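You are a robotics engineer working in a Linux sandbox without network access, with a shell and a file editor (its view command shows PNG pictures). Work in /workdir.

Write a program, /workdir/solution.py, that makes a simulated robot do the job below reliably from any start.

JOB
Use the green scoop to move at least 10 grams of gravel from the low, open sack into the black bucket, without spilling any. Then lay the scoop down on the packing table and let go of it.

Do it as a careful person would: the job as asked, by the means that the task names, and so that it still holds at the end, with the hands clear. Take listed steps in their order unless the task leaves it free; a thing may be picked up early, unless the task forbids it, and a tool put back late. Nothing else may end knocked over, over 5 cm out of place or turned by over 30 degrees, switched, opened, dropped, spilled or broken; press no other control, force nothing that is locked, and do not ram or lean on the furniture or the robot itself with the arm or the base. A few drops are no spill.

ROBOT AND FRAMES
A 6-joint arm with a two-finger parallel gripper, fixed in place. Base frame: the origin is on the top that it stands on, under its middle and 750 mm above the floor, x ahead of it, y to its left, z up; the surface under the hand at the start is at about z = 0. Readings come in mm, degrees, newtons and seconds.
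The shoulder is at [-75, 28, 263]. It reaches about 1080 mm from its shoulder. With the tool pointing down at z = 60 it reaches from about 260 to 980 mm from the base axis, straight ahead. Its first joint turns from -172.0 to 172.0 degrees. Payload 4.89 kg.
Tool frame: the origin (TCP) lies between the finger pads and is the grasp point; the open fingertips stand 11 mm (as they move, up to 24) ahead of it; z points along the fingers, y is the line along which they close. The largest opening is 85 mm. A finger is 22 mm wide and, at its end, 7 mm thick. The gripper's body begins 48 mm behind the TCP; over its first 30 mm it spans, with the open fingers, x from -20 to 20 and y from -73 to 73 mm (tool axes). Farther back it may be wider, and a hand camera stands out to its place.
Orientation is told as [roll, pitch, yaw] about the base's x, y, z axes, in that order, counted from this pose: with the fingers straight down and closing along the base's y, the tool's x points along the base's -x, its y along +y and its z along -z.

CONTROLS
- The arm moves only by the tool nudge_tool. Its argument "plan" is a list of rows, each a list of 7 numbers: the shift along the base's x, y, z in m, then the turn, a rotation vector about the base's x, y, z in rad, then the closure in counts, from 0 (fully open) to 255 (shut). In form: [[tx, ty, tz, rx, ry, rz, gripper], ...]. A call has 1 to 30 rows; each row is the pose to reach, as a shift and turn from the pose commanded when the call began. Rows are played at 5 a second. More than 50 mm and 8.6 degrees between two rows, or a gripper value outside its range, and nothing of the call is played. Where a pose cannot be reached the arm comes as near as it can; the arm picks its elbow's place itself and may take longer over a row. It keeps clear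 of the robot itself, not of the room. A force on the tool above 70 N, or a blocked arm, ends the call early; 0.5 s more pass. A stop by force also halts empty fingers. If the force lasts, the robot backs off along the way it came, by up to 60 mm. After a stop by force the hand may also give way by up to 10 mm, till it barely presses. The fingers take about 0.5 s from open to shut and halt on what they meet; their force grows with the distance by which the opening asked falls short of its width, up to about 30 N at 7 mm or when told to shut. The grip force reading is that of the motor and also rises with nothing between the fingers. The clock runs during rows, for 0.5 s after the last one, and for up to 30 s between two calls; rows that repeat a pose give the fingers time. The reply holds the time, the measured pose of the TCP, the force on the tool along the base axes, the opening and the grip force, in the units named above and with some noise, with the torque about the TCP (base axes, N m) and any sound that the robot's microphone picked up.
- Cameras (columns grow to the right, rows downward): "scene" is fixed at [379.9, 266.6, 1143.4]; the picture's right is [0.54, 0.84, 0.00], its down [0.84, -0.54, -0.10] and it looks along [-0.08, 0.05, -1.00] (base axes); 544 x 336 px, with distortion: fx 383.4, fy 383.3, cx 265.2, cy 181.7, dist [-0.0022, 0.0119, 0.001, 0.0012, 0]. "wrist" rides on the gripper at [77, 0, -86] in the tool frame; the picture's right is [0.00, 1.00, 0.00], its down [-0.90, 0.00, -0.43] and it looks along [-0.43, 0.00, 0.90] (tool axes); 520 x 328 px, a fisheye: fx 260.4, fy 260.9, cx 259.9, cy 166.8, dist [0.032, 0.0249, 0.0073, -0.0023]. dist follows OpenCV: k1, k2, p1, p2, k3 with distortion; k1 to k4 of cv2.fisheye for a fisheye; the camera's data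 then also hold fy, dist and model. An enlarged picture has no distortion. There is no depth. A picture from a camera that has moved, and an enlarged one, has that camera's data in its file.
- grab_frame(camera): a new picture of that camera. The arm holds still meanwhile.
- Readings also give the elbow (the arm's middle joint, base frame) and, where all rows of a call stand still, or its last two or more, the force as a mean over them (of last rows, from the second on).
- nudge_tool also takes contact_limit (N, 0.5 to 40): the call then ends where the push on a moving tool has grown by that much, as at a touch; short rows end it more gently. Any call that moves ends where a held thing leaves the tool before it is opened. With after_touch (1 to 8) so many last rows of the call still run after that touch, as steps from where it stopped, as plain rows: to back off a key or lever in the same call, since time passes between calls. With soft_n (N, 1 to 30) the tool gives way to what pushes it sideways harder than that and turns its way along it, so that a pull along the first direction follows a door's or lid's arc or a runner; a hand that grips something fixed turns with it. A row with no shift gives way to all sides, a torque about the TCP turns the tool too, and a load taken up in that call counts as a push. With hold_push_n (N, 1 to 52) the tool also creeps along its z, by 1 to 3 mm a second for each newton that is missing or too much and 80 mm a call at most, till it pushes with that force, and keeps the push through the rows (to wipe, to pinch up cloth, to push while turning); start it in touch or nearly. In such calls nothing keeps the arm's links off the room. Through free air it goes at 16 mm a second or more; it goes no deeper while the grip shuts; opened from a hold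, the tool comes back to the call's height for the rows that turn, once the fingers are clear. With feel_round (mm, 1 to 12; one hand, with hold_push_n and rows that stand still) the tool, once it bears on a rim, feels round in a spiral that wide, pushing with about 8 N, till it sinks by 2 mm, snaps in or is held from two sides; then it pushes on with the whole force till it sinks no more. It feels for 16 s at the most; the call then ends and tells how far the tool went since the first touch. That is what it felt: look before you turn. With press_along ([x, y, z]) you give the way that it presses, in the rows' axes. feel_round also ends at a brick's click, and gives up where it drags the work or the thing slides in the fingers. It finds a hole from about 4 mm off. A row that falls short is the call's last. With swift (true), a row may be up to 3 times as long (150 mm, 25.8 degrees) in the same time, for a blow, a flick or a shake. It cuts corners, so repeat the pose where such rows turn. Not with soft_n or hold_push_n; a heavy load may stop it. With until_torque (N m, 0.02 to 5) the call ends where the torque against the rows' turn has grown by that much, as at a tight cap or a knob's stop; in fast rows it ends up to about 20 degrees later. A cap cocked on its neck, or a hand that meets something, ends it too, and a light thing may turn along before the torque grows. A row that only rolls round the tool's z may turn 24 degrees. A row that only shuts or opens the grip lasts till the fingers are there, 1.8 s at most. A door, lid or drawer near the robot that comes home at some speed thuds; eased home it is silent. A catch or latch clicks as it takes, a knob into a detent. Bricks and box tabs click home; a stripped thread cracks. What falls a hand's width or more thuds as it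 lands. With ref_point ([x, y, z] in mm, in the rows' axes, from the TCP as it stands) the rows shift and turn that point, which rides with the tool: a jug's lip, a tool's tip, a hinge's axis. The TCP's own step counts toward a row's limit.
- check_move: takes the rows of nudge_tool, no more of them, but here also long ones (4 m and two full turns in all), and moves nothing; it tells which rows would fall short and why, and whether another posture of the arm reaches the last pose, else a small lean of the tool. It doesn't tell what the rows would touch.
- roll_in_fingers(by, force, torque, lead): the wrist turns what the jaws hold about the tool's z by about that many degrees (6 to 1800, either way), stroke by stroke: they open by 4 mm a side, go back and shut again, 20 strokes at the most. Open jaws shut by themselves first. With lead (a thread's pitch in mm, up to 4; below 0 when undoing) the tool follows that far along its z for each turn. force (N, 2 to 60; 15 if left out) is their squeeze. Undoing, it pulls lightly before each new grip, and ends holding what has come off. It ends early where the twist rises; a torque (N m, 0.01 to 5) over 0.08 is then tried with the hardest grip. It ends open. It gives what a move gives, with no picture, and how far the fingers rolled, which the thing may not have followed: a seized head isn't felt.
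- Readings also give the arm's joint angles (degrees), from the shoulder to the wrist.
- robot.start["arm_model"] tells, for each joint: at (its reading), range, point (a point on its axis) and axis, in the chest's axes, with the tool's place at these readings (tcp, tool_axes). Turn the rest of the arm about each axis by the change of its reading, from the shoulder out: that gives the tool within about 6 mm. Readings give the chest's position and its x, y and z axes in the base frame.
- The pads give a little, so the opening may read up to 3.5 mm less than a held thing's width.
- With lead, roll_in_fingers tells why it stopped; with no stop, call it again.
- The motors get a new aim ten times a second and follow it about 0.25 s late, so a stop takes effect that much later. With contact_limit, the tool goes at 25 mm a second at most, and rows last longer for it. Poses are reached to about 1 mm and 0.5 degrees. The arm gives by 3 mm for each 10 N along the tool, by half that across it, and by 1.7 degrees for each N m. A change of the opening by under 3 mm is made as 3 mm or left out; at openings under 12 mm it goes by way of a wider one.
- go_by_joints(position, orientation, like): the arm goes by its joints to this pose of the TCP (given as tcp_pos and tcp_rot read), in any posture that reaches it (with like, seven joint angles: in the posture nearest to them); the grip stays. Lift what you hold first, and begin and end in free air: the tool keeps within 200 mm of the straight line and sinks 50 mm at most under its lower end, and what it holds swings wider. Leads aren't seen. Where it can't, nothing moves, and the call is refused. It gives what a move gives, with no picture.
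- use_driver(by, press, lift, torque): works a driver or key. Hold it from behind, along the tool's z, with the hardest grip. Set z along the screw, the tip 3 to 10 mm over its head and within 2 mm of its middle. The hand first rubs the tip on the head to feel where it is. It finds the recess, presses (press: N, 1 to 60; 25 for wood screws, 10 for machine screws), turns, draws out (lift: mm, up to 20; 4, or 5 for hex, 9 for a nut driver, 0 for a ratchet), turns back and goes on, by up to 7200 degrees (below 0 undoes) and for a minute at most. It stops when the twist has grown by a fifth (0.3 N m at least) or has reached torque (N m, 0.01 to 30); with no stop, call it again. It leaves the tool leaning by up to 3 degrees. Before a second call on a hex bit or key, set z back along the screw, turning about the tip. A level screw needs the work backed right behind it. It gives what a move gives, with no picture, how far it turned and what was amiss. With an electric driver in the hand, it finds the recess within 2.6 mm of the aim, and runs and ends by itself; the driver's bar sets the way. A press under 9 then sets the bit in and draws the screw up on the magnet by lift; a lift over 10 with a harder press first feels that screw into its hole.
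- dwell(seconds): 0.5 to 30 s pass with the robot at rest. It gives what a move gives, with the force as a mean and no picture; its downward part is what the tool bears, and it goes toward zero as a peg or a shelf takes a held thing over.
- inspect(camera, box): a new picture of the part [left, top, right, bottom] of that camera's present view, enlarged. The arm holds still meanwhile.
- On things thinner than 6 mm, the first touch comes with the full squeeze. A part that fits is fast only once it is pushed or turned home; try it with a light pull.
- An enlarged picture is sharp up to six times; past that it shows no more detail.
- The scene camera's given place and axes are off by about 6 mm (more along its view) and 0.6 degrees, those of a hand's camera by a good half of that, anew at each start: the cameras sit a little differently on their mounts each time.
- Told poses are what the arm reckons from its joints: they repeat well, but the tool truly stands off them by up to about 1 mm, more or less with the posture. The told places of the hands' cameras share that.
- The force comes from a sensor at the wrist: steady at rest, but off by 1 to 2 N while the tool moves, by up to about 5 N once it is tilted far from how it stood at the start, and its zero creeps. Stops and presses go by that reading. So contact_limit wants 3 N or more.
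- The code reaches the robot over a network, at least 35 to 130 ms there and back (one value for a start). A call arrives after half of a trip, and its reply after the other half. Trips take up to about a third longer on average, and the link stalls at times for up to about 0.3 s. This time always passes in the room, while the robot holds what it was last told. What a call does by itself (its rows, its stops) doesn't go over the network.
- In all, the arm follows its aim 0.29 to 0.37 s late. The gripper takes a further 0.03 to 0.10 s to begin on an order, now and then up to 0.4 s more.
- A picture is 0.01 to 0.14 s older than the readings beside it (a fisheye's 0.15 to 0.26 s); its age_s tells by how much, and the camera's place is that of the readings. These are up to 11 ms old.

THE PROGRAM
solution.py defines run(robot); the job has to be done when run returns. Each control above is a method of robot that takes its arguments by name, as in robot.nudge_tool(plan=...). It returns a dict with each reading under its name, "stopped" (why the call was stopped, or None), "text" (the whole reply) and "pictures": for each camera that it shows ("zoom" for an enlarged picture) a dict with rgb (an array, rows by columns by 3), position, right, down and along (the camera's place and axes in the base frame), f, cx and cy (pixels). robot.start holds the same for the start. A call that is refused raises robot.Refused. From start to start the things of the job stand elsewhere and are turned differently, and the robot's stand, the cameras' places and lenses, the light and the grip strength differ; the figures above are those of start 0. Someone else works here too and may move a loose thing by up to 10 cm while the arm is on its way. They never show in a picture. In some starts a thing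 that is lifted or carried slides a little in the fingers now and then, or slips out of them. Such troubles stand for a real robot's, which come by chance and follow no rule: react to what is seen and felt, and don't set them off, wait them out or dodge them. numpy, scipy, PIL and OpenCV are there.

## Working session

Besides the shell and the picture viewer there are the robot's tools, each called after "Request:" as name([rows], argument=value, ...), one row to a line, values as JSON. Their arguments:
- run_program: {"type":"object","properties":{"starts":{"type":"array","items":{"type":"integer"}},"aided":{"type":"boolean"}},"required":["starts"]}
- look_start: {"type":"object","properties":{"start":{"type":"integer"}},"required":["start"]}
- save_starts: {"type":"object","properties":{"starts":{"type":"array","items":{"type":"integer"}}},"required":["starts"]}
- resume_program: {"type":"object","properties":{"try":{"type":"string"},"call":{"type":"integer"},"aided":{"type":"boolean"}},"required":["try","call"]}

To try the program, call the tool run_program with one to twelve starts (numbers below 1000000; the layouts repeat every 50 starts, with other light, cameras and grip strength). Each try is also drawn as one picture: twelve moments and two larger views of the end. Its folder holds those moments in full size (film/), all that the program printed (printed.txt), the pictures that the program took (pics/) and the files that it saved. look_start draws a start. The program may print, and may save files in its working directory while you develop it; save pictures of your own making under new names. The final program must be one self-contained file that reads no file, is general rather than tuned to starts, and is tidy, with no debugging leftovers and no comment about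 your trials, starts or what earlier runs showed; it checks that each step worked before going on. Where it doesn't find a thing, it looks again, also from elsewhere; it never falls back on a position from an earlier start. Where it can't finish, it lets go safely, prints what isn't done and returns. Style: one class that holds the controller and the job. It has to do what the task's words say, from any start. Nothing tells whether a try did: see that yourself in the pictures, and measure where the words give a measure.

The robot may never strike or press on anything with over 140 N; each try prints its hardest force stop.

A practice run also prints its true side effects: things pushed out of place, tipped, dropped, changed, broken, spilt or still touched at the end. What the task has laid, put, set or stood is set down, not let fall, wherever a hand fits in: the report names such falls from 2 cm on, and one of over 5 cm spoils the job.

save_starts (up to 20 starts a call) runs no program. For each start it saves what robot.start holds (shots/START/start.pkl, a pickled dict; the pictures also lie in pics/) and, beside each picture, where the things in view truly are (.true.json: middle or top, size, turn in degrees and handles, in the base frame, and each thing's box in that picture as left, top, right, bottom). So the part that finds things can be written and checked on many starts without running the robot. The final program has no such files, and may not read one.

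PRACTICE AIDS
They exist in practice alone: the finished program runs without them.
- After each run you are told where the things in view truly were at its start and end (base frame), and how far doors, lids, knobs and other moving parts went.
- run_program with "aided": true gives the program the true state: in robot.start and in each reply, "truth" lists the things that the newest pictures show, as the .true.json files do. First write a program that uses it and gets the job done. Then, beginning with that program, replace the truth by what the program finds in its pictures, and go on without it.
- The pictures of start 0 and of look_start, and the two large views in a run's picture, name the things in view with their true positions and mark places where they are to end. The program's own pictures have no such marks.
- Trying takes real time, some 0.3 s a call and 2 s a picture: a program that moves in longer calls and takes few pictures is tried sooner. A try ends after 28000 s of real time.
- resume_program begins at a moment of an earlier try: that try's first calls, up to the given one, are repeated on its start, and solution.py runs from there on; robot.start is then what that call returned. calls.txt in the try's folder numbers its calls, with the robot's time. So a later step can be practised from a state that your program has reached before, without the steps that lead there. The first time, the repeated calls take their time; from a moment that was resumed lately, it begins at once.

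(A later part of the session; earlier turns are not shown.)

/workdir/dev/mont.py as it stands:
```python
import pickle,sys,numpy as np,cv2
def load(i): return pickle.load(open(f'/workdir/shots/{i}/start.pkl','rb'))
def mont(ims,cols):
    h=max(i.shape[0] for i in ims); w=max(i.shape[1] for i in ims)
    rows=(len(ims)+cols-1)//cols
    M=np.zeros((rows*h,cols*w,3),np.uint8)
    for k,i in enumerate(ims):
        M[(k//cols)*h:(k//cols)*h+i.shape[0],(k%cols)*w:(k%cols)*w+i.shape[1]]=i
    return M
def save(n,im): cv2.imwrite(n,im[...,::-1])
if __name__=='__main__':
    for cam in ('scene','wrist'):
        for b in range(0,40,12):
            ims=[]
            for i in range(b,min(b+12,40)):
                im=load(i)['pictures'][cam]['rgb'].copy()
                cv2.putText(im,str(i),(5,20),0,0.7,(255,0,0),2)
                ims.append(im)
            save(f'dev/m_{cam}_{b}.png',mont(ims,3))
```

View /workdir/dev/a.png

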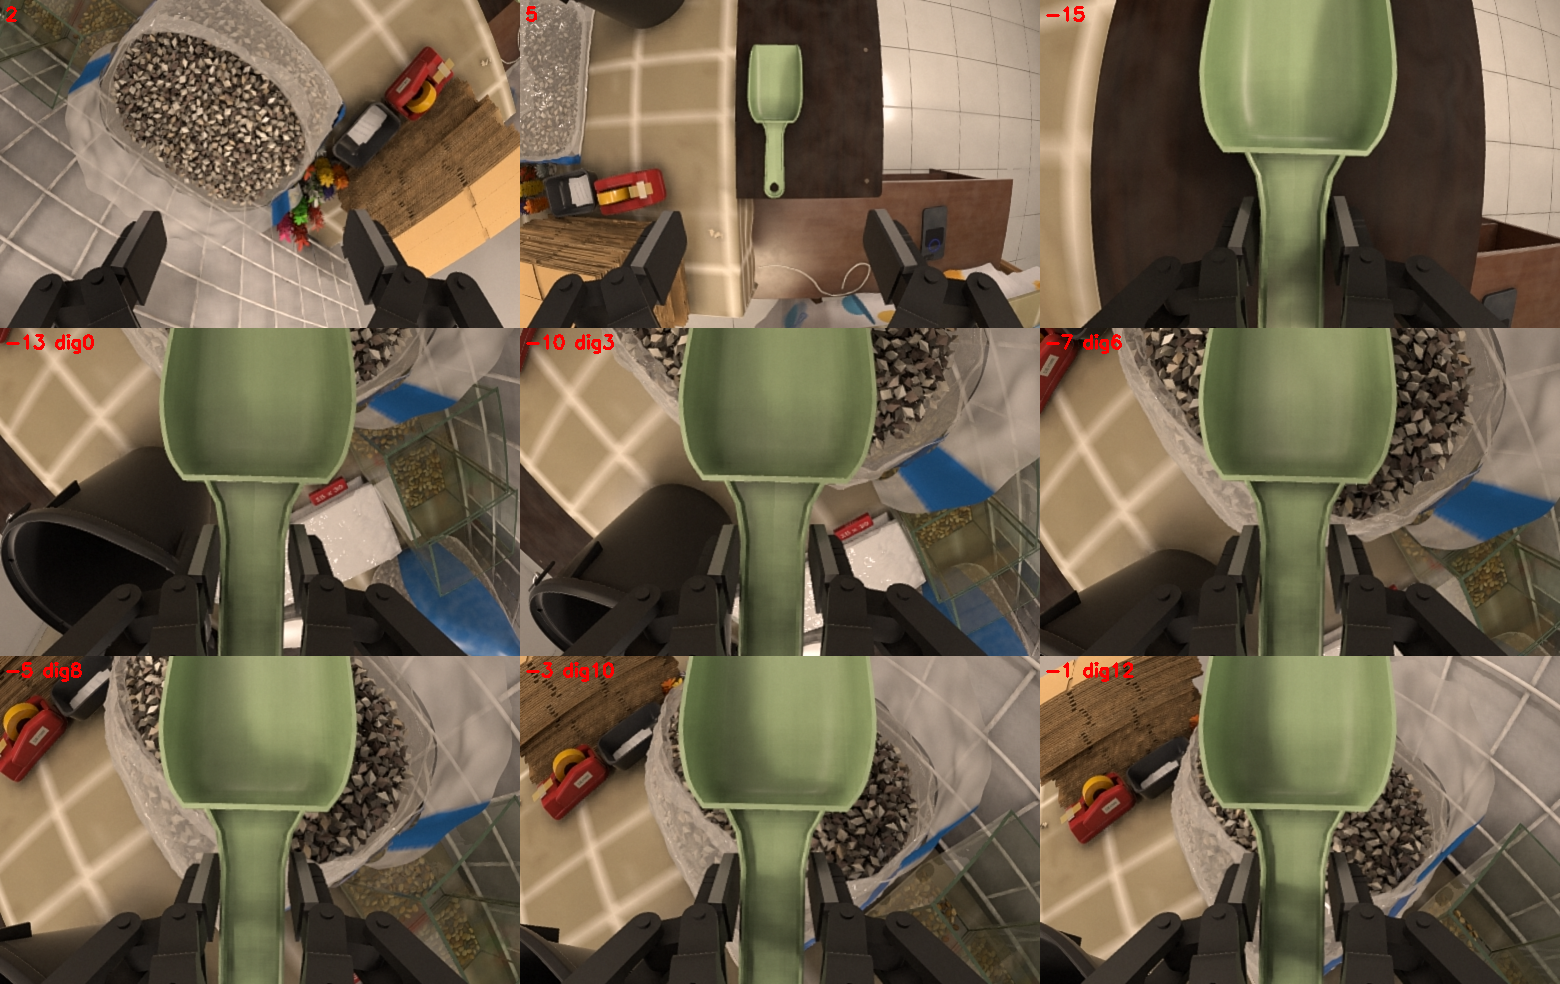

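```bash
cd /workdir && ls -la . dev && wc -l dev/core.py && cat dev/core.py
```

```text
.:
total 64
drwxr-xr-x  7 agent agent  4096 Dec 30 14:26 .
drwxr-xr-x 22 root  root   4096 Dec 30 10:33 ..
drwxr-xr-x  2 agent agent  4096 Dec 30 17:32 dev
drwxr-xr-x  2 agent agent  4096 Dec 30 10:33 pics
drwxr-xr-x  8 agent agent  4096 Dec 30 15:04 runs
drwxr-xr-x 42 agent agent  4096 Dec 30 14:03 shots
-rw-r--r--  1 agent agent 35929 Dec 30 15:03 solution.py
drwxr-xr-x  3 agent agent  4096 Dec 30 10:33 start0

dev:
total 28760
drwxr-xr-x 2 agent agent    4096 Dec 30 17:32 .
drwxr-xr-x 7 agent agent    4096 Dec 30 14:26 ..
-rw-r--r-- 1 agent agent 2419866 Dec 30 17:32 a.png
-rw-r--r-- 1 agent agent 1305272 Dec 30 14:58 b.png
-rw-r--r-- 1 agent agent    2761 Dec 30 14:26 base.py
-rw-r--r-- 1 agent agent  800969 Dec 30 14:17 c.png
-rw-r--r-- 1 agent agent    1867 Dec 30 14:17 cam.py
-rw-r--r-- 1 agent agent    1118 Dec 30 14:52 col.py
-rw-r--r-- 1 agent agent   33750 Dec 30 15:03 core.py
-rw-r--r-- 1 agent agent    1237 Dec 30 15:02 dbg.py
-rw-r--r-- 1 agent agent    1553 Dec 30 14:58 find1.py
-rw-r--r-- 1 agent agent     572 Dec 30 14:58 find2.py
-rw-r--r-- 1 agent agent    2164 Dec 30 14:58 find3.py
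-rw-r--r-- 1 agent agent    1066 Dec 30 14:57 inhand.py
-rw-r--r-- 1 agent agent 3910103 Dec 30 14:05 m_scene_0.png
-rw-r--r-- 1 agent agent 3996310 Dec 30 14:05 m_scene_12.png
-rw-r--r-- 1 agent agent 3882020 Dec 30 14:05 m_scene_24.png
-rw-r--r-- 1 agent agent 1322106 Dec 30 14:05 m_scene_36.png
-rw-r--r-- 1 agent agent 3387708 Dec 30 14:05 m_wrist_0.png
-rw-r--r-- 1 agent agent 3583698 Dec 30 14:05 m_wrist_12.png
-rw-r--r-- 1 agent agent 3508226 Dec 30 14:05 m_wrist_24.png
-rw-r--r-- 1 agent agent 1216844 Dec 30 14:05 m_wrist_36.png
-rw-r--r-- 1 agent agent     803 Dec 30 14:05 mont.py
-rw-r--r-- 1 agent agent     480 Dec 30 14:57 shape.npy
-rw-r--r-- 1 agent agent    3625 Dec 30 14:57 shape.py
-rw-r--r-- 1 agent agent     710 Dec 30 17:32 show.py
-rw-r--r-- 1 agent agent     942 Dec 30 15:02 x1.py
705 dev/core.py
"""Scoop gravel from the open sack into the black bucket, then lay the scoop down.

Lengths are in mm and angles in degrees. A pose is the row
[x, y, z, heading, pitch, roll]: the place of the TCP and the attitude of the scoop
(or of the empty hand, whose camera side faces the heading). Pitch is nose-down.
"""
import cv2
import numpy as np
from scipy.optimize import least_squares
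from scipy.spatial.transform import Rotation

# The scoop's frame: origin on the table under its middle, x towards the lip, z up.
# Bowl sections: x, half width and height of the rim, half width and height of the floor.
BOWL = np.array([[-11, 28, 42, 20, 21], [-6, 33, 42, 25, 7], [5, 38, 42, 30, 1],
                 [25, 42, 41, 31, 0], [55, 42, 40, 31, 0], [80, 42, 37, 31, 0],
                 [100, 41, 30, 31, 0], [114, 40, 22, 30, 0], [127, 36, 7, 30, 3]], float)
NECK = [(-10, 20), (-28, 13)]
HANDLE = [(-20, 13), (-111, 16), (-119, 14), (-125, 8), (-127, 0)]
HANDLE_HEIGHTS = (35, 42)
GRIP_POINT = np.array([-46.0, 0.0, 34.0])
LIP = np.array([126.0, 0.0, 2.0])
HANDLE_OPENINGS = (24.0, 42.0)

BUCKET_HEIGHT, BUCKET_RADIUS = 210.0, 107.0
GRAVEL_LEVEL_GUESS = 120.0

OPEN, HALF_OPEN, SHUT = 0, 70, 255
LOOK_HEIGHT = 380.0
CARRY_HEIGHT = 310.0

# Speeds: mm and degrees per row.
FAST, STEADY, GENTLE, CREEP = (44, 7.5), (30, 6), (18, 4), (5, 2.5)

HAND_DOWN = np.diag([1.0, -1.0, -1.0])
UP = np.array([0.0, 0.0, 1.0])
# Spheres (tool frame x, y, z, radius) that cover the gripper, its camera and the last link.
HAND_SPHERES = np.array([[0, 37, 4, 14], [0, -37, 4, 14], [0, 42, -28, 19], [0, -42, -28, 19],
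                         [0, 50, -62, 21], [0, -50, -62, 21], [0, 0, -80, 40], [0, 0, -120, 42],
                         [0, 0, -160, 42], [0, 0, -200, 44], [0, 0, -242, 50], [0, 0, -270, 45],
                         [77, 0, -88, 28], [48, 0, -100, 20]], float)


# ---------------------------------------------------------------------------- geometry

def attitude(angles):
    """Rotation matrices for [heading, pitch, roll]."""
    return Rotation.from_euler("ZYX", angles, degrees=True).as_matrix()


def direction(heading):
    return np.array([np.cos(np.radians(heading)), np.sin(np.radians(heading)), 0.0])


def bearing(vector):
    return np.degrees(np.arctan2(vector[..., 1], vector[..., 0]))


def wrapped(angle):
    return (angle + 180.0) % 360.0 - 180.0


def raised(pose, height):
    """The same pose at another height."""
    return np.r_[pose[:2], height, pose[3:]]


def tool_pose(reading):
    turn = Rotation.from_euler("xyz", reading["tcp_rot"], degrees=True).as_matrix()
    return np.array(reading["tcp_pos"], float), turn @ np.diag([-1.0, 1.0, -1.0])


def level_grid(centre, half, step, height):
    """A square grid of points in a level plane; rows run along x, columns along y."""
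    span = np.arange(-half, half + step / 2, step)
    x, y = np.meshgrid(centre[0] + span, centre[1] + span, indexing="ij")
    return np.stack([x, y, np.full_like(x, height)], -1)


def scoop_parts():
    """The scoop as convex point sets: two walls, floor with back, neck and handle."""
    side = np.array([[[x, rim_y, rim_z], [x, floor_y, floor_z],
                      [x, 0.75 * rim_y + 0.25 * floor_y, 0.3 * rim_z + 0.7 * floor_z]]
                     for x, rim_y, rim_z, floor_y, floor_z in BOWL])
    mirror = np.array([1.0, -1.0, 1.0])
    wall = side.reshape(-1, 3)
    halves = [np.vstack([side[:, 1], side[:4].reshape(-1, 3)])]
    halves += [np.array([[x, y, z] for x, y in outline for z in HANDLE_HEIGHTS], float)
               for outline in (NECK, HANDLE)]
    return [wall, wall * mirror] + [np.vstack([half, half * mirror]) for half in halves]


SCOOP_PARTS = scoop_parts()
SCOOP_POINTS = np.vstack(SCOOP_PARTS)


# ---------------------------------------------------------------------------- cameras

def camera_axes(picture):
    u, _, vt = np.linalg.svd(np.array([picture["right"], picture["down"], picture["along"]], float))
    return u @ vt


def lens(picture):
    focal = np.array([picture["f"], picture.get("fy", picture["f"])], float)
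    middle = np.array([picture["cx"], picture["cy"]], float)
    return focal, middle, np.array(picture.get("dist", np.zeros(5)), float)


def fisheye_gain(angle, k):
    return np.polyval([k[3], k[2], k[1], k[0], 1.0], angle * angle)


def project(picture, points):
    """Pixels of base-frame points; those far outside the view get a negative pixel."""
    focal, middle, k = lens(picture)
    x, y, z = np.moveaxis((points - picture["position"]) @ camera_axes(picture).T, -1, 0)
    off_axis = np.maximum(np.hypot(x, y), 1e-9)
    angle = np.arctan2(off_axis, z)
    if picture.get("model") == "fisheye":
        scale = angle * fisheye_gain(angle, k) / off_axis
        flat, limit = np.stack([x * scale, y * scale], -1), 1.4
    else:
        x, y = x / np.maximum(z, 1.0), y / np.maximum(z, 1.0)
        r2 = x * x + y * y
        gain = np.polyval([k[4], k[1], k[0], 1.0], r2)
        flat, limit = np.stack([x * gain + 2 * k[2] * x * y + k[3] * (r2 + 2 * x * x),
                                y * gain + 2 * k[3] * x * y + k[2] * (r2 + 2 * y * y)], -1), 1.1
    return np.where((angle < limit)[..., None], flat * focal + middle, -10.0)


def sight_lines(picture, pixels):
    """Unit directions, in the camera's own axes, of an array of pixels."""
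    focal, middle, k = lens(picture)
    flat = (np.asarray(pixels, float) - middle) / focal
    if picture.get("model") == "fisheye":
        radius = np.maximum(np.linalg.norm(flat, axis=1), 1e-9)
        angle = radius
        for _ in range(10):
            angle = radius / fisheye_gain(angle, k)
        return np.c_[flat * (np.sin(angle) / radius)[:, None], np.cos(angle)]
    lines = np.c_[cv2.undistortPoints(flat[:, None], np.eye(3), k)[:, 0], np.ones(len(flat))]
    return lines / np.linalg.norm(lines, axis=1, keepdims=True)


def rectify(picture, grid, image=None):
    """The picture as it lies on a grid of points, and which of the points are in view."""
    image = picture["rgb"] if image is None else image
    pixels = project(picture, grid).astype(np.float32)
    seen = ((pixels > 1) & (pixels < np.array(image.shape[1::-1]) - 2)).all(-1)
    flat = cv2.remap(image.astype(np.float32), pixels[..., 0], pixels[..., 1], cv2.INTER_LINEAR,
                     borderMode=cv2.BORDER_REPLICATE)
    return flat, seen


def blur(image, sigma):
    return cv2.GaussianBlur(image.astype(np.float32), (0, 0), sigma)


def white_level(picture):
    return np.percentile(picture["rgb"].mean(2), 90)


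def peak(score):
    return np.unravel_index(np.argmax(score), score.shape)


# ---------------------------------------------------------------------------- finding things

def green_mask(picture):
    """Pale green pixels, by a measure that a warm or cool colour cast leaves alone."""
    rgb = blur(picture["rgb"], 0.7)
    tint = np.log(rgb + 8) @ [-1, 2, -1]
    mask = (tint > 0.22) & (tint < 0.75) & (rgb @ [-1, 2, -1] > 13)
    return cv2.morphologyEx(mask.astype(np.uint8), cv2.MORPH_CLOSE, np.ones((3, 3), np.uint8))


def green_blobs(picture):
    contours, _ = cv2.findContours(green_mask(picture), cv2.RETR_EXTERNAL, cv2.CHAIN_APPROX_NONE)
    return sorted((c for c in contours if cv2.contourArea(c) > 120), key=cv2.contourArea, reverse=True)


def edge_lines(picture, contour):
    """Sight lines along a blob's edge, leaving out where the picture's border cuts it."""
    edge = contour[:, 0].astype(float)
    inside = ((edge > 1) & (edge < np.array(picture["rgb"].shape[1::-1]) - 2)).all(1)
    tangent = np.roll(edge, -3, 0) - np.roll(edge, 3, 0)
    tangent /= np.linalg.norm(tangent, axis=1, keepdims=True) + 1e-9
    edge = (edge + 0.5 * np.c_[-tangent[:, 1], tangent[:, 0]])[inside]
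    return sight_lines(picture, edge[::max(1, len(edge) // 220)])


def outline_gaps(lines, turn, shift):
    """Signed angles (rad) from sight lines to the outline of a scoop posed in camera axes."""
    flat = lines[:, :2] / lines[:, 2:]
    gaps = []
    for part in SCOOP_PARTS:
        points = part @ turn.T + shift
        points = points[:, :2] / np.maximum(points[:, 2:], 5.0)
        hull = points[cv2.convexHull(points.astype(np.float32), returnPoints=False)[:, 0]]
        sides = np.roll(hull, -1, 0) - hull
        normals = np.c_[sides[:, 1], -sides[:, 0]] / (np.linalg.norm(sides, axis=1, keepdims=True) + 1e-12)
        gaps.append((flat @ normals.T - (hull * normals).sum(1)).max(1))
    return np.min(gaps, 0) * lines[:, 2] ** 1.5


def fit_outline(residuals, guess):
    """A robust fit that narrows from coarse to fine; residuals are in pixels."""
    for scale in (12.0, 3.0, 1.0):
        guess = least_squares(residuals, guess, loss="cauchy", f_scale=scale, max_nfev=20).x
    return guess


def scoop_silhouette(picture, turn, origin):
    mask = np.zeros(picture["rgb"].shape[:2], np.uint8)
    for part in SCOOP_PARTS:
        pixels = project(picture, part @ turn.T + origin)
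        cv2.fillConvexPoly(mask, cv2.convexHull(np.round(pixels).astype(np.int32)), 1)
    return mask


def find_lying_scoop(picture):
    """The best match of a scoop that lies flat on the table: ([x, y, heading], overlap)."""
    axes, eye = camera_axes(picture), picture["position"]
    best = (None, 0.0)
    for contour in green_blobs(picture)[:4]:
        rays = sight_lines(picture, contour[:, 0]) @ axes
        if rays[:, 2].max() > -0.2:
            continue
        foot = (eye + rays * ((25.0 - eye[2]) / rays[:, 2:]))[:, :2].astype(np.float32)
        moments = cv2.moments(foot)
        if not 4000 < moments["m00"] < 30000:
            continue
        middle = np.array([moments["m10"], moments["m01"]]) / moments["m00"]
        long_way = np.degrees(0.5 * np.arctan2(2 * moments["mu11"], moments["mu20"] - moments["mu02"]))
        blob = cv2.drawContours(np.zeros(picture["rgb"].shape[:2], np.uint8), [contour], 0, 1, -1)
        if np.percentile(picture["rgb"][blob > 0, 1], 60) < 0.55 * white_level(picture):
            continue
        lines = edge_lines(picture, contour)

        def residuals(place):
            origin = np.array([place[0], place[1], 0.0])
            return picture["f"] * outline_gaps(lines, axes @ attitude([place[2], 0, 0]), axes @ (origin - eye))

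        for heading in (long_way, long_way + 180):
            place = fit_outline(residuals, np.r_[middle - 25 * direction(heading)[:2], heading])
            model = scoop_silhouette(picture, attitude([place[2], 0, 0]), np.r_[place[:2], 0])
            overlap = (model & blob).sum() / (model | blob).sum()
            if overlap > best[1]:
                best = (place, overlap)
    return best


def bucket_scores(picture, grid, step):
    """For each grid point, how well a dark disc with the bucket's rim fits around it."""
    image, seen = rectify(picture, grid)
    grey = image.mean(2)
    seen = cv2.erode(seen.astype(np.uint8), np.ones((5, 5), np.uint8))
    slope_x, slope_y = np.gradient(np.log(blur(grey, 2 / step) + 6), step)
    weight = seen / (np.hypot(slope_x, slope_y) + 0.02)
    x, y, _ = np.moveaxis(level_grid((0, 0), 120, step, 0.0), -1, 0)
    radius = np.hypot(x, y) + 1e-3
    ring = np.exp(-((radius - BUCKET_RADIUS) / 5) ** 2)
    ring /= ring.sum()
    disc = (radius < 92) / (radius < 92).sum()

    def spread(values, kernel):
        return cv2.filter2D(values.astype(np.float32), -1, kernel, borderType=cv2.BORDER_CONSTANT)

    rim = spread(slope_x * weight, ring * x / radius) + spread(slope_y * weight, ring * y / radius)
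    dark = np.clip((0.30 - grey / white_level(picture)) / 0.12, 0, 1)
    return rim * spread(dark * seen, disc) / np.maximum(spread(seen, disc), 0.3)


def graininess(picture, grid, step):
    """Strong, greyish, stone-sized texture without a direction; about 0.12 on bare gravel."""
    image, seen = rectify(picture, grid)
    grey = image.mean(2)
    detail = blur(grey, 1.5 / step) - blur(grey, 6 / step)
    slope_x, slope_y = np.gradient(detail)
    xx, yy, xy = (blur(v, 12 / step) for v in (slope_x ** 2, slope_y ** 2, slope_x * slope_y))
    roundness = 1 - np.hypot(xx - yy, 2 * xy) / (xx + yy + 1e-6)
    contrast = blur(np.minimum(np.abs(detail) / (blur(grey, 15 / step) + 25), 0.2), 8 / step)
    colour = blur(np.ptp(image, axis=2), 8 / step) / (blur(grey, 8 / step) + 25)
    return seen * contrast * np.clip(roundness / 0.6, 0, 1) * np.clip((0.4 - colour) / 0.15, 0, 1)


def gravel_candidates(picture):
    """Places that may be the sack's mouth, as (score, point)."""
    grid = level_grid((100, 0), 900, 3, GRAVEL_LEVEL_GUESS)
    score = cv2.blur(graininess(picture, grid, 3), (57, 57))
    image, seen = rectify(picture, grid)
    found = []
    while score.max() > 0.065:
        best = peak(score)
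        distance = np.linalg.norm(grid - grid[best], axis=2)
        grey = image[(distance < 65) & seen].mean(1)
        skew = np.mean((grey - grey.mean()) ** 3) / grey.std() ** 3
        # Crumpled foil is as busy as gravel, but mostly dark with a few bright glints.
        found.append((score[best] * (0.5 if skew > 0.95 else 1.0), grid[best]))
< truncated lines 342-449 >
..., centres, np.r_[HAND_SPHERES[:, 3], np.full(len(links), 47.0)]

    def bucket_gap(self, points):
        """Distance from the bucket, taken as solid and with its bail hanging at any side."""
        radius = np.linalg.norm(points[..., :2] - self.bucket[:2], axis=-1)
        z = points[..., 2]
        body = np.hypot(np.maximum(radius - 82 - 0.1 * z, 0), np.maximum(z - BUCKET_HEIGHT, 0))
        rim = np.hypot(np.maximum(radius - BUCKET_RADIUS - 15, 0), np.maximum(np.abs(z - 191) - 20, 0))
        return np.minimum(body, rim)

    def in_sack_frame(self, points):
        """Points relative to the middle of the gravel, x towards the wall behind the sack."""
        return (points - self.sack["centre"]) @ attitude([self.sack["back"], 0, 0])

    def sack_gap(self, points, skirt):
        """Distance from the sack, which bulges by the skirt beyond its mouth."""
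        local = self.in_sack_frame(points)
        beyond = np.concatenate([np.abs(local[..., :2]) - self.sack["half"] - skirt, local[..., 2:] - 20], -1)
        return np.linalg.norm(np.maximum(beyond, 0), axis=-1)

    def clearance(self, poses):
        """The least room that the arm has in these poses; very low if a joint can't follow."""
        joints, centres, radii = self.solve_arm(poses)
        spare = np.minimum(joints - self.joint_range[:, 0], self.joint_range[:, 1] - joints).min(0)
        if (spare < [3, 3, 8, 3, 12, 2]).any() or joints[:, 4].min() < 15:
            return -1000.0
        wall = 50 - self.in_sack_frame(centres)[..., 0]
        return (np.minimum.reduce([self.bucket_gap(centres), self.sack_gap(centres, 30), wall]) - radii).min()

    # ------------------------------------------------------------------ moving

    def unwound(self, pose):
        """The pose with its heading counted the way the wrist has to wind to get there."""
        joints = self.solve_arm(pose)[0][0]
        pose = np.array(pose, float)
        pose[3] += 360 * np.round((joints[0] + 180 - joints[5] - pose[3]) / 360)
        return pose

    def pose(self):
        angles = Rotation.from_matrix(self.rotation @ self.mount.T).as_euler("ZYX", degrees=True)
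        return self.unwound(np.r_[self.position, angles])

    def rows(self, poses):
        turns = Rotation.from_matrix(attitude(poses[:, 3:]) @ self.mount @ self.rotation.T).as_rotvec()
        return np.c_[(poses[:, :3] - self.position) / 1000, turns, np.full(len(poses), self.closure)].tolist()

    def play(self, poses, **options):
        """One call of the arm. Returns why it ended early, or None."""
        self.reading = self.robot.nudge_tool(plan=self.rows(poses), **options)
        trouble = self.reading["stopped"] or ("out of reach" if "out of reach" in self.reading["text"] else None)
        if trouble:
            self.position, self.rotation = tool_pose(self.reading)
        else:
            self.position, self.rotation = poses[-1, :3], attitude(poses[-1, 3:]) @ self.mount
        return trouble

    def follow(self, waypoints, speed, **options):
        """Go through the waypoints, easing in and out. Returns why it ended early, or None."""
        path = np.array([self.pose()] + [self.unwound(pose) for pose in waypoints])
        steps = np.diff(path, axis=0)
        cost = np.maximum(np.linalg.norm(steps[:, :3], axis=1) / speed[0],
                          (np.hypot(steps[:, 3], steps[:, 4]) + np.abs(steps[:, 5])) / speed[1])
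        clock = np.r_[0, np.cumsum(cost + 1e-6)]
        calls = int(np.ceil(clock[-1] / 26))
        count = int(np.ceil(clock[-1] / calls)) + 2
        pace = np.minimum(np.minimum(np.arange(1, count + 1), np.arange(count, 0, -1)), 3)
        shares = np.r_[np.cumsum(pace) / pace.sum(), 1.0]
        for call in range(calls):
            times = (call + shares) * clock[-1] / calls
            trouble = self.play(np.array([np.interp(times, clock, column) for column in path.T]).T, **options)
            if trouble:
                return trouble
        return None

    def move(self, waypoints, speed):
        trouble = self.follow(waypoints, speed)
        if trouble:
            raise RuntimeError(f"a move ended early ({trouble})")

    def crossing(self, start, goal):
        """A straight way between two high poses, bent round the base and the wrist's limit."""
        start, goal = self.unwound(start), self.unwound(goal)
        way = np.linspace(start, goal, 16)
        offset = way[:, :2] - self.base[:2]
        radius = np.linalg.norm(offset, axis=1)
        least = min(radius[0], radius[-1], 380.0)
        way[:, :2] = self.base[:2] + offset * np.maximum(1, least / radius)[:, None]
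        joints = self.solve_arm(way)[0]
        twist = joints[:, 5] + 360 * np.round((joints[:, 0] + 180 - way[:, 3] - joints[:, 5]) / 360)
        way[1:-1, 3] += (twist - np.clip(twist, -168, 168))[1:-1]
        return way

    def travel(self, goal, height, speed):
        """Rise to a safe height, cross over and come down on the goal."""
        here = self.pose()
        way = self.crossing(raised(here, max(here[2], height)), raised(goal, max(goal[2], height)))
        self.move([*way, goal], speed)

    def reachable(self, poses):
        """Whether the robot, which also keeps clear of itself, can follow these poses."""
        return "short" not in self.robot.check_move(plan=self.rows(np.array(poses)))["text"]

    def set_fingers(self, closure):
        self.closure = closure
        self.play(np.tile(self.pose(), (4, 1)))

    def look(self, camera):
        return self.robot.grab_frame(camera=camera)["pictures"][camera]

    def view_pose(self, target, height, heading, pitch, above_axis=8.0):
        """The pose at this height that shows the target just above the wrist picture's middle."""
        tool = attitude([heading, pitch, 0]) @ self.mount
        sight = tool @ self.camera_turn.T @ [0, -np.sin(np.radians(above_axis)), np.cos(np.radians(above_axis))]
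        offset = tool @ self.camera_place
        eye = target + sight * (height + offset[2] - target[2]) / sight[2]
        return np.r_[eye - offset, heading, pitch, 0]

    # ------------------------------------------------------------------ finding things

    def find_bucket(self, pictures, least_score=0.4):
        """Update the bucket's place from the pictures; False if they don't show it."""
        centre, half = ((100, 0), 900) if self.bucket is None else (self.bucket, 300)
        grid = level_grid(centre, half, 3, BUCKET_HEIGHT - 2)
        score = np.max([bucket_scores(picture, grid, 3) for picture in pictures], 0)
        if score.max() >= least_score:
            self.bucket = grid[peak(score)]
        return score.max() >= least_score

    def find_scoop(self, picture, least_overlap):
        """Update the lying scoop's place from the picture; False if it doesn't show it."""
        place, overlap = find_lying_scoop(picture)
        if overlap >= least_overlap:
            self.scoop = place
        return overlap >= least_overlap

    def inspect_sack(self, guess):
        """Measure the sack's mouth from two places in front of it."""
        heading = bearing(self.base - guess)
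        pose = self.view_pose(guess, LOOK_HEIGHT - 20, heading, 10)
        pictures = []
        for shift in (-40, 40):
            self.travel(pose + np.r_[shift * direction(heading + 90), 0, 0, 0], LOOK_HEIGHT - 20, FAST)
            pictures.append(self.look("wrist"))
        return measure_mouth(pictures, guess, self.base)

    def lookouts(self):
        """Where to look from: here first, then from places on an arc round the base."""
        yield
        first = bearing(self.position - self.base)
        for swing in (45, -45, 90, -90, 0):
            azimuth = np.clip(first + swing, -60, 130)
            place = self.base + 400 * direction(azimuth)
            self.travel(np.r_[place[:2], 450, azimuth + 180, 0, 0], 450, FAST)
            yield

    def survey(self):
        """Find the sack and the bucket."""
        tried = []
        for _ in self.lookouts():
            pictures = [self.look("scene"), self.look("wrist")]
            self.find_bucket(pictures)
            found = [candidate for picture in pictures for candidate in gravel_candidates(picture)]
            for _, guess in sorted(found, key=lambda candidate: -candidate[0]):
                near_bucket = self.bucket is not None and np.linalg.norm(guess - self.bucket) < 650
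                if self.sack is None and near_bucket and all(np.linalg.norm(guess - t) > 40 for t in tried):
                    tried.append(guess)
                    self.sack = self.inspect_sack(guess)
            if self.sack is not None:
                return
        raise RuntimeError("the sack or the bucket was not found")

    def search_scoop(self):
        """Find the scoop and stop where the wrist camera shows it well."""
        for _ in self.lookouts():
            for camera in ("scene", "wrist"):
                if self.find_scoop(self.look(camera), 0.55):
                    middle = np.r_[self.scoop[:2], 20]
                    self.travel(self.view_pose(middle, LOOK_HEIGHT - 50, bearing(self.base - middle), -20),
                                LOOK_HEIGHT - 50, FAST)
                    picture = self.look("wrist")
                    if self.find_scoop(picture, 0.7):
                        self.find_bucket([picture]) or self.find_bucket([self.look("scene")])
                        return
        raise RuntimeError("the scoop was not found lying on the table")

    # ------------------------------------------------------------------ taking the scoop

    def way_down(self, pose):
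        """Poses from carrying height down to a low pose, giving the bucket's rim a wide berth."""
        away = np.r_[direction(bearing(pose[:3] - self.bucket)), 0, 0, 0]
        best = None
        for berth in (0, 20, 40):
            way = np.array([raised(pose, CARRY_HEIGHT) + berth * away, raised(pose, pose[2] + 130) + berth * away,
                            raised(pose, pose[2] + 60) + 0.6 * berth * away, raised(pose, pose[2] + 25), pose])
            room = self.clearance(np.vstack([np.linspace(a, b, 5) for a, b in zip(way, way[1:])]))
            if best is None or min(room, 25) > min(best[0], 25) + 2:
                best = (room, way)
        return best

    def plan_grip(self):
        """The way down to the handle, with the hand leaning back so that it sees the bowl."""
        heading = self.scoop[2]
        place = np.r_[self.scoop[:2], 0] + attitude([heading, 0, 0]) @ GRIP_POINT
        plans = []
        for lean in (25, 18, 10, 0):
            for skew in (0, -4, 4, -8, 8):
                room, way = self.way_down(np.r_[place, heading + skew, -lean, 0])
                plans.append((min(room, 20) + 0.3 * lean - abs(skew), room, way))
        for _, room, way in sorted(plans, key=lambda plan: -plan[0]):
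            if room > -5 and self.reachable([*self.crossing(self.pose(), way[0]), *way]):
                return way
        raise RuntimeError("the scoop's handle is out of reach")

    def approach_handle(self):
        """Come down to the handle, looking again on the way; False if the scoop is not there."""
        way = self.plan_grip()
        self.closure = HALF_OPEN
        self.travel(way[1], CARRY_HEIGHT, FAST)
        for stage in (2, 3, 4):
            before = self.scoop
            if not self.find_scoop(self.look("wrist"), 0.7):
                return False
            shift, turn = self.scoop[:2] - before[:2], wrapped(self.scoop[2] - before[2])
            if np.linalg.norm(shift) > 12 or abs(turn) > 5:
                return False
            way[:, :2] += shift + GRIP_POINT[0] * (direction(self.scoop[2]) - direction(before[2]))[:2]
            if self.follow([way[stage]], GENTLE, **({"contact_limit": 12} if stage > 2 else {})):
                return False
        return True

    def fit_held_scoop(self, picture):
        """How the scoop has slid and turned since it was gripped, and how well that fits."""
        blobs = green_blobs(picture)
        if not blobs:
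            return self.slip, 0.0
        lines = edge_lines(picture, blobs[0])

        def gaps(slip):
            turn = self.camera_turn @ self.first_mount.T @ attitude(slip[3:])
            shift = -self.camera_turn @ self.camera_place - turn @ (GRIP_POINT + slip[:3])
            return picture["f"] * outline_gaps(lines, turn, shift)

        slip = fit_outline(lambda s: np.r_[gaps(s), s / [20, 3, 10, 2, 20, 2]], self.slip)
        return slip, np.mean(np.abs(gaps(slip)) < 2)

    def holding(self):
        return HANDLE_OPENINGS[0] < self.reading["opening"] < HANDLE_OPENINGS[1]

    def close_on_handle(self):
        """Grip, and note the view of the scoop while it still lies flat; False if it sits badly."""
        self.set_fingers(SHUT)
        self.first_mount = attitude([self.pose()[3], 0, 0]).T @ self.rotation
        self.slip = np.zeros(6)
        self.slip, quality = self.fit_held_scoop(self.look("wrist"))
        self.first_slip = self.slip
        if not self.holding() or quality < 0.4 or (np.abs(self.slip) > [14, 8, 12, 6, 6, 8]).any():
            return False
        self.mount, self.grip_point = self.first_mount, GRIP_POINT
        return True

    def let_go(self):
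        """Open the fingers and lift the hand clear."""
        self.mount, self.grip_point = HAND_DOWN, None
        self.set_fingers(HALF_OPEN)
        here = self.pose()
        if here[2] < CARRY_HEIGHT - 140:
            self.move(self.way_down(here)[1][-2::-1], STEADY)

    def track_scoop(self):
        """Look how the scoop sits in the fingers now. Returns the picture and how far its lip slid."""
        picture = self.look("wrist")
        slip, quality = self.fit_held_scoop(picture)
        if not self.holding() or quality < 0.25:
            raise RuntimeError("the scoop has left the fingers")
        before = self.mount.T @ (LIP - self.grip_point)
        self.slip = slip
        change = slip - self.first_slip
        self.mount, self.grip_point = attitude(change[3:]).T @ self.first_mount, GRIP_POINT + change[:3]
        return picture, np.linalg.norm(self.mount.T @ (LIP - self.grip_point) - before)

    def take_scoop(self):
        for _ in range(5):
            self.search_scoop()
            if self.approach_handle() and self.close_on_handle():
                way = self.way_down(self.pose())[1]
                self.move(way[-2:-4:-1], GENTLE)
                self.track_scoop()
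                self.move(self.way_down(raised(self.pose(), way[-1, 2]))[1][1::-1], STEADY)
                return
            self.let_go()
        raise RuntimeError("the scoop could not be gripped")

    def lip_pose(self, lip, heading, pitch):
        """The pose that puts the scoop's lip at this point."""
        return np.r_[lip + attitude([heading, pitch, 0]) @ (self.grip_point - LIP), heading, pitch, 0]


def run(robot):
    GravelJob(robot).run()
```

```bash
cd /workdir && cat dev/dbg.py dev/x1.py dev/show.py dev/col.py; ls runs 2>/dev/null; ls
```

```text
import pickle,time
np.set_printoptions(precision=1,suppress=True,linewidth=200)
def truth(r,n='plastic scoop'):
    for t in r.get('truth',[]) or []:
        if t['name']==n: return t['centre'],t['yaw'],t['tilt']
def brief(r): return ' '.join(str(r[k]) for k in ('t','tcp_pos','tcp_rot','wrist_force','wrist_torque','opening','grasp_force'))
class Dbg(GravelJob):
    log=[]
    def look(s,camera):
        r=s.robot.grab_frame(camera=camera); s.tr=r
        s.log.append(dict(pic=r['pictures'][camera],truth=r.get('truth'),reading={k:v for k,v in s.reading.items() if k not in('pictures','truth')},state={k:v for k,v in s.__dict__.items() if k not in('robot','reading','tr')},tag=getattr(s,'tag','')))
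        return r['pictures'][camera]
    def play(s,poses,**o):
        t=super().play(poses,**o)
        if t: print('TROUBLE',t,brief(s.reading))
        else:
            j=s.solve_arm(poses[-1])[0][0]; e=np.abs(j-np.delete(s.reading['joint angles'],2)).max()
            if e>2.5: print('JOINTS',j,s.reading['joint angles'])
        if 'heard' in s.reading['text']: print('HEARD',s.reading['t'],[l for l in s.reading['text'].split('\n') if 'heard' in l])
        return t
    def dump(s): pickle.dump(s.log,open('log.pkl','wb'))
def run(robot):
    j=Dbg(robot)
    try:
        r=robot.check_move(plan=[[0,0,.01,0,0,0,0]]); print(r)
        r=robot.check_move(plan=[[0,0,.01,0,0,0,0],[-j.position[0]/1000+.1,-j.position[1]/1000+.12,-.3,0,0,0,0]]); print(r)
        j.survey(); print(j.sack,j.bucket)
        j.take_scoop(); print(j.scoop,j.bucket,j.first_slip,j.slip,brief(j.reading))
        h=j.sack['back']+55; c=j.sack['centre']; e=direction(h)
        L=lambda s,z,p: j.lip_pose(c+s*e+z*UP,h,p)
        j.travel(L(-30,60,30),CARRY_HEIGHT,STEADY)
        for k,(s,z,p) in enumerate([(-30,12,30),(-15,-5,30),(0,-16,30),(15,-19,28),(30,-20,24),(36,-16,16),(38,-4,8),(38,20,0),(38,55,-10),(34,95,-20),(28,115,-25),(22,135,-30),(16,150,-35)]):
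            j.tag=f'dig{k}'
            j.move([L(s,z,p)],CREEP if k<9 else GENTLE); _,d=j.track_scoop(); print(k,brief(j.reading),j.slip-j.first_slip,round(d,1),truth(j.tr),round(j.clearance(j.pose())))
    finally: j.dump()
import sys,pickle,glob; sys.path.insert(0,'/workdir/dev')
from mont import *
run=glob.glob(f'/workdir/runs/{sys.argv[1]}*')[0]
L=pickle.load(open(run+'/log.pkl','rb'))
if len(sys.argv)==2:
    print(' '.join(f"{i}:{l['tag']}:{'w' if l['pic'].get('model')=='fisheye' else 's'}" for i,l in enumerate(L)))
else:
    idx=[int(a) for a in sys.argv[2].split(',')]; ims=[]
    for i in idx:
        im=L[i]['pic']['rgb'].copy(); cv2.putText(im,f"{i} {L[i]['tag']}",(5,20),0,0.6,(255,0,0),2); ims.append(im)
    M=mont(ims,int(sys.argv[3]) if len(sys.argv)>3 else 3)
    if len(sys.argv)>4: M=cv2.resize(M,None,fx=float(sys.argv[4]),fy=float(sys.argv[4]),interpolation=cv2.INTER_AREA)
    save('/workdir/dev/a.png',M)
import pickle,sys,json
sys.path.insert(0,'dev')
from mont import *; from cam import *
def tr(i):
    T={}
    for c in ('wrist','scene'):
        for t in json.load(open(f'/workdir/shots/{i}/pics/000_{c}.true.json'))['things']: T[t['name']]=t
    return T
if __name__=='__main__':
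  for i in range(40):
    d=load(i);T=tr(i);s=T['plastic scoop'];a=np.radians(s['yaw']);e=np.array([np.cos(a),np.sin(a),0])
    out=f'{i:2d}'
    for cn in('scene','wrist'):
        c=Cam(d['pictures'][cn]);im=cv2.GaussianBlur(c.rgb,(0,0),1).astype(float)
        def f(P):
            u,v=c.proj(P).round().astype(int)
            if not(0<=u<im.shape[1] and 0<=v<im.shape[0]): return '      -        '
            r,g,b=im[v,u]+8; return f'{g:4.0f} {np.log(g/r):5.2f} {np.log(g/b):5.2f}'
        p=np.array(s['centre']);p[2]=3
        sk=np.array(T['open gravel sack']['centre']);
        L=np.log(im+8);m=(im.max(2)<245)&(im.min(2)>60)
        gr=(L[...,1]-L[...,0])[m];gb=(L[...,1]-L[...,2])[m]
        out+=f' | {f(p+e*80)} ; {f(p+e*15)} ; cloth {f([380,sk[1]+90,0])} ; med {np.median(gr):5.2f} {np.median(gb):5.2f}'
    print(out)
002_start1
004_start0
005_start0
006_start0
007_start0
008_start3
dev
pics
runs
shots
solution.py
start0
```

```bash
cd /workdir && sed -n 255,400p dev/core.py
```

```text
    image, seen = rectify(picture, grid)
    grey = image.mean(2)
    seen = cv2.erode(seen.astype(np.uint8), np.ones((5, 5), np.uint8))
    slope_x, slope_y = np.gradient(np.log(blur(grey, 2 / step) + 6), step)
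    weight = seen / (np.hypot(slope_x, slope_y) + 0.02)
    x, y, _ = np.moveaxis(level_grid((0, 0), 120, step, 0.0), -1, 0)
    radius = np.hypot(x, y) + 1e-3
    ring = np.exp(-((radius - BUCKET_RADIUS) / 5) ** 2)
    ring /= ring.sum()
    disc = (radius < 92) / (radius < 92).sum()

    def spread(values, kernel):
        return cv2.filter2D(values.astype(np.float32), -1, kernel, borderType=cv2.BORDER_CONSTANT)

    rim = spread(slope_x * weight, ring * x / radius) + spread(slope_y * weight, ring * y / radius)
    dark = np.clip((0.30 - grey / white_level(picture)) / 0.12, 0, 1)
    return rim * spread(dark * seen, disc) / np.maximum(spread(seen, disc), 0.3)


def graininess(picture, grid, step):
    """Strong, greyish, stone-sized texture without a direction; about 0.12 on bare gravel."""
    image, seen = rectify(picture, grid)
    grey = image.mean(2)
    detail = blur(grey, 1.5 / step) - blur(grey, 6 / step)
    slope_x, slope_y = np.gradient(detail)
    xx, yy, xy = (blur(v, 12 / step) for v in (slope_x ** 2, slope_y ** 2, slope_x * slope_y))
    roundness = 1 - np.hypot(xx - yy, 2 * xy) / (xx + yy + 1e-6)
    contrast = blur(np.minimum(np.abs(detail) / (blur(grey, 15 / step) + 25), 0.2), 8 / step)
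    colour = blur(np.ptp(image, axis=2), 8 / step) / (blur(grey, 8 / step) + 25)
    return seen * contrast * np.clip(roundness / 0.6, 0, 1) * np.clip((0.4 - colour) / 0.15, 0, 1)


def gravel_candidates(picture):
    """Places that may be the sack's mouth, as (score, point)."""
    grid = level_grid((100, 0), 900, 3, GRAVEL_LEVEL_GUESS)
    score = cv2.blur(graininess(picture, grid, 3), (57, 57))
    image, seen = rectify(picture, grid)
    found = []
    while score.max() > 0.065:
        best = peak(score)
        distance = np.linalg.norm(grid - grid[best], axis=2)
        grey = image[(distance < 65) & seen].mean(1)
        skew = np.mean((grey - grey.mean()) ** 3) / grey.std() ** 3
        # Crumpled foil is as busy as gravel, but mostly dark with a few bright glints.
        found.append((score[best] * (0.5 if skew > 0.95 else 1.0), grid[best]))
        score[distance < 220] = 0
    return found


def surface_height(pictures, centre):
    """Height of the textured surface at a point, from two views: (height, agreement)."""
    def agreement(height):
        patch = level_grid(centre, 50, 1.25, height)
        a, b = (rectify(picture, patch)[0].mean(2) for picture in pictures)
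        a, b = a - blur(a, 6), b - blur(b, 6)
        return (a * b).sum() / (np.sqrt((a * a).sum() * (b * b).sum()) + 1e-6)

    heights = np.arange(20.0, 220.0, 1.5)
    scores = [agreement(height) for height in heights]
    return heights[np.argmax(scores)], max(scores)


def measure_mouth(pictures, guess, base):
    """The sack's mouth from two close views, or None if it is not there."""
    level, agreement = surface_height(pictures, guess)
    if agreement < 0.25 or not 50 < level < 200:
        return None
    step = 2.0
    grid = level_grid(guess, 300, step, level + 6)
    grain = np.max([graininess(picture, grid, step) for picture in pictures], 0)
    mask = (grain > 0.55 * np.percentile(grain[125:176, 125:176], 75)).astype(np.uint8)
    mask = cv2.morphologyEx(mask, cv2.MORPH_OPEN, cv2.getStructuringElement(cv2.MORPH_ELLIPSE, (35, 35)))
    contours, _ = cv2.findContours(mask, cv2.RETR_EXTERNAL, cv2.CHAIN_APPROX_NONE)
    if not contours:
        return None
    edge = max(contours, key=cv2.contourArea)[:, 0]
    moments = cv2.moments(grid[edge[:, 1], edge[:, 0], :2].astype(np.float32))
    spread, ways = np.linalg.eigh(np.array([[moments["mu20"], moments["mu11"]],
                                            [moments["mu11"], moments["mu02"]]]) / moments["m00"])
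    half_depth, half_length = 2 * np.sqrt(spread)
    if half_depth < 70 or half_length < 110:
        return None
    centre = np.array([moments["m10"], moments["m01"]]) / moments["m00"]
    back = ways[:, 0] * np.sign(ways[:, 0] @ (centre - base[:2]))
    return {"centre": np.r_[centre, surface_height(pictures, centre)[0]], "back": bearing(back),
            "half": np.array([half_depth, half_length])}


# ---------------------------------------------------------------------------- the job

class GravelJob:
    """The arm's controller and the steps of the job."""

    def __init__(self, robot):
        self.robot = robot
        self.reading = robot.start
        self.position, self.rotation = tool_pose(robot.start)
        self.closure = OPEN
        self.read_arm_model()
        wrist = robot.start["pictures"]["wrist"]
        self.camera_turn = camera_axes(wrist) @ self.rotation
        self.camera_place = self.rotation.T @ (wrist["position"] - self.position)
        self.mount = HAND_DOWN      # the tool's axes in the frame that poses refer to
        self.grip_point = None      # the TCP in the scoop's frame while the scoop is held
        self.scoop = self.bucket = self.sack = None

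    # ------------------------------------------------------------------ arm model

    def read_arm_model(self):
        model = self.robot.start["arm_model"]
        points = np.array(model["point"], float) + self.robot.start["chest position"]
        axes = np.array(model["axis"], float)
        self.base = points[0]
        side = axes[1]
        forward = np.cross(side, UP)
        in_plane = (points - self.base) @ np.array([forward, UP]).T
        self.upper_arm = np.linalg.norm(in_plane[3] - in_plane[1])
        self.forearm = np.linalg.norm(in_plane[4] - in_plane[3])
        self.wrist_link = abs((points[6] - points[5]) @ axes[5])
        self.side_offset = (points[6] - self.base) @ side
        tcp = np.array(model["tcp"], float) + self.robot.start["chest position"]
        self.hand_length = (tcp - points[5]) @ axes[6]
        self.joint_range = np.delete(np.array(model["range"], float), 2, axis=0)

    def solve_arm(self, poses):
        """Joint angles (elbow up, wrist down) and spheres that cover the arm, for each pose."""
        poses = np.atleast_2d(poses)
        tool = attitude(poses[:, 3:]) @ self.mount
        along = tool[:, :, 2]
        wrist = poses[:, :3] - self.hand_length * along
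        reach = np.maximum(np.linalg.norm((wrist - self.base)[:, :2], axis=1), self.side_offset)
        swing = np.radians(bearing(wrist - self.base)) - np.arcsin(self.side_offset / reach)
        forward = np.c_[np.cos(swing), np.sin(swing), np.zeros(len(swing))]
        side = np.cross(UP, forward)
        link = np.cross(along, side)
        link /= np.linalg.norm(link, axis=1, keepdims=True)
        knee = wrist - self.wrist_link * link
        out, height = ((knee - self.base) * forward).sum(1), knee[:, 2] - self.base[2]
        cosine = (out ** 2 + height ** 2 - self.upper_arm ** 2 - self.forearm ** 2) / (2 * self.upper_arm * self.forearm)
        bend = np.arccos(np.clip(cosine, -1, 1))
        lift = np.arctan2(out, height) - np.arctan2(self.forearm * np.sin(bend), self.upper_arm + self.forearm * np.cos(bend))
        joints = np.degrees(np.c_[
            swing, lift, bend,
            lift + bend + np.pi / 2 - np.arctan2((link * forward).sum(1), link[:, 2]),
            np.arccos((along * side).sum(1)),
            np.arctan2((tool[:, :, 1] * link).sum(1), -(tool[:, :, 0] * link).sum(1))])
```

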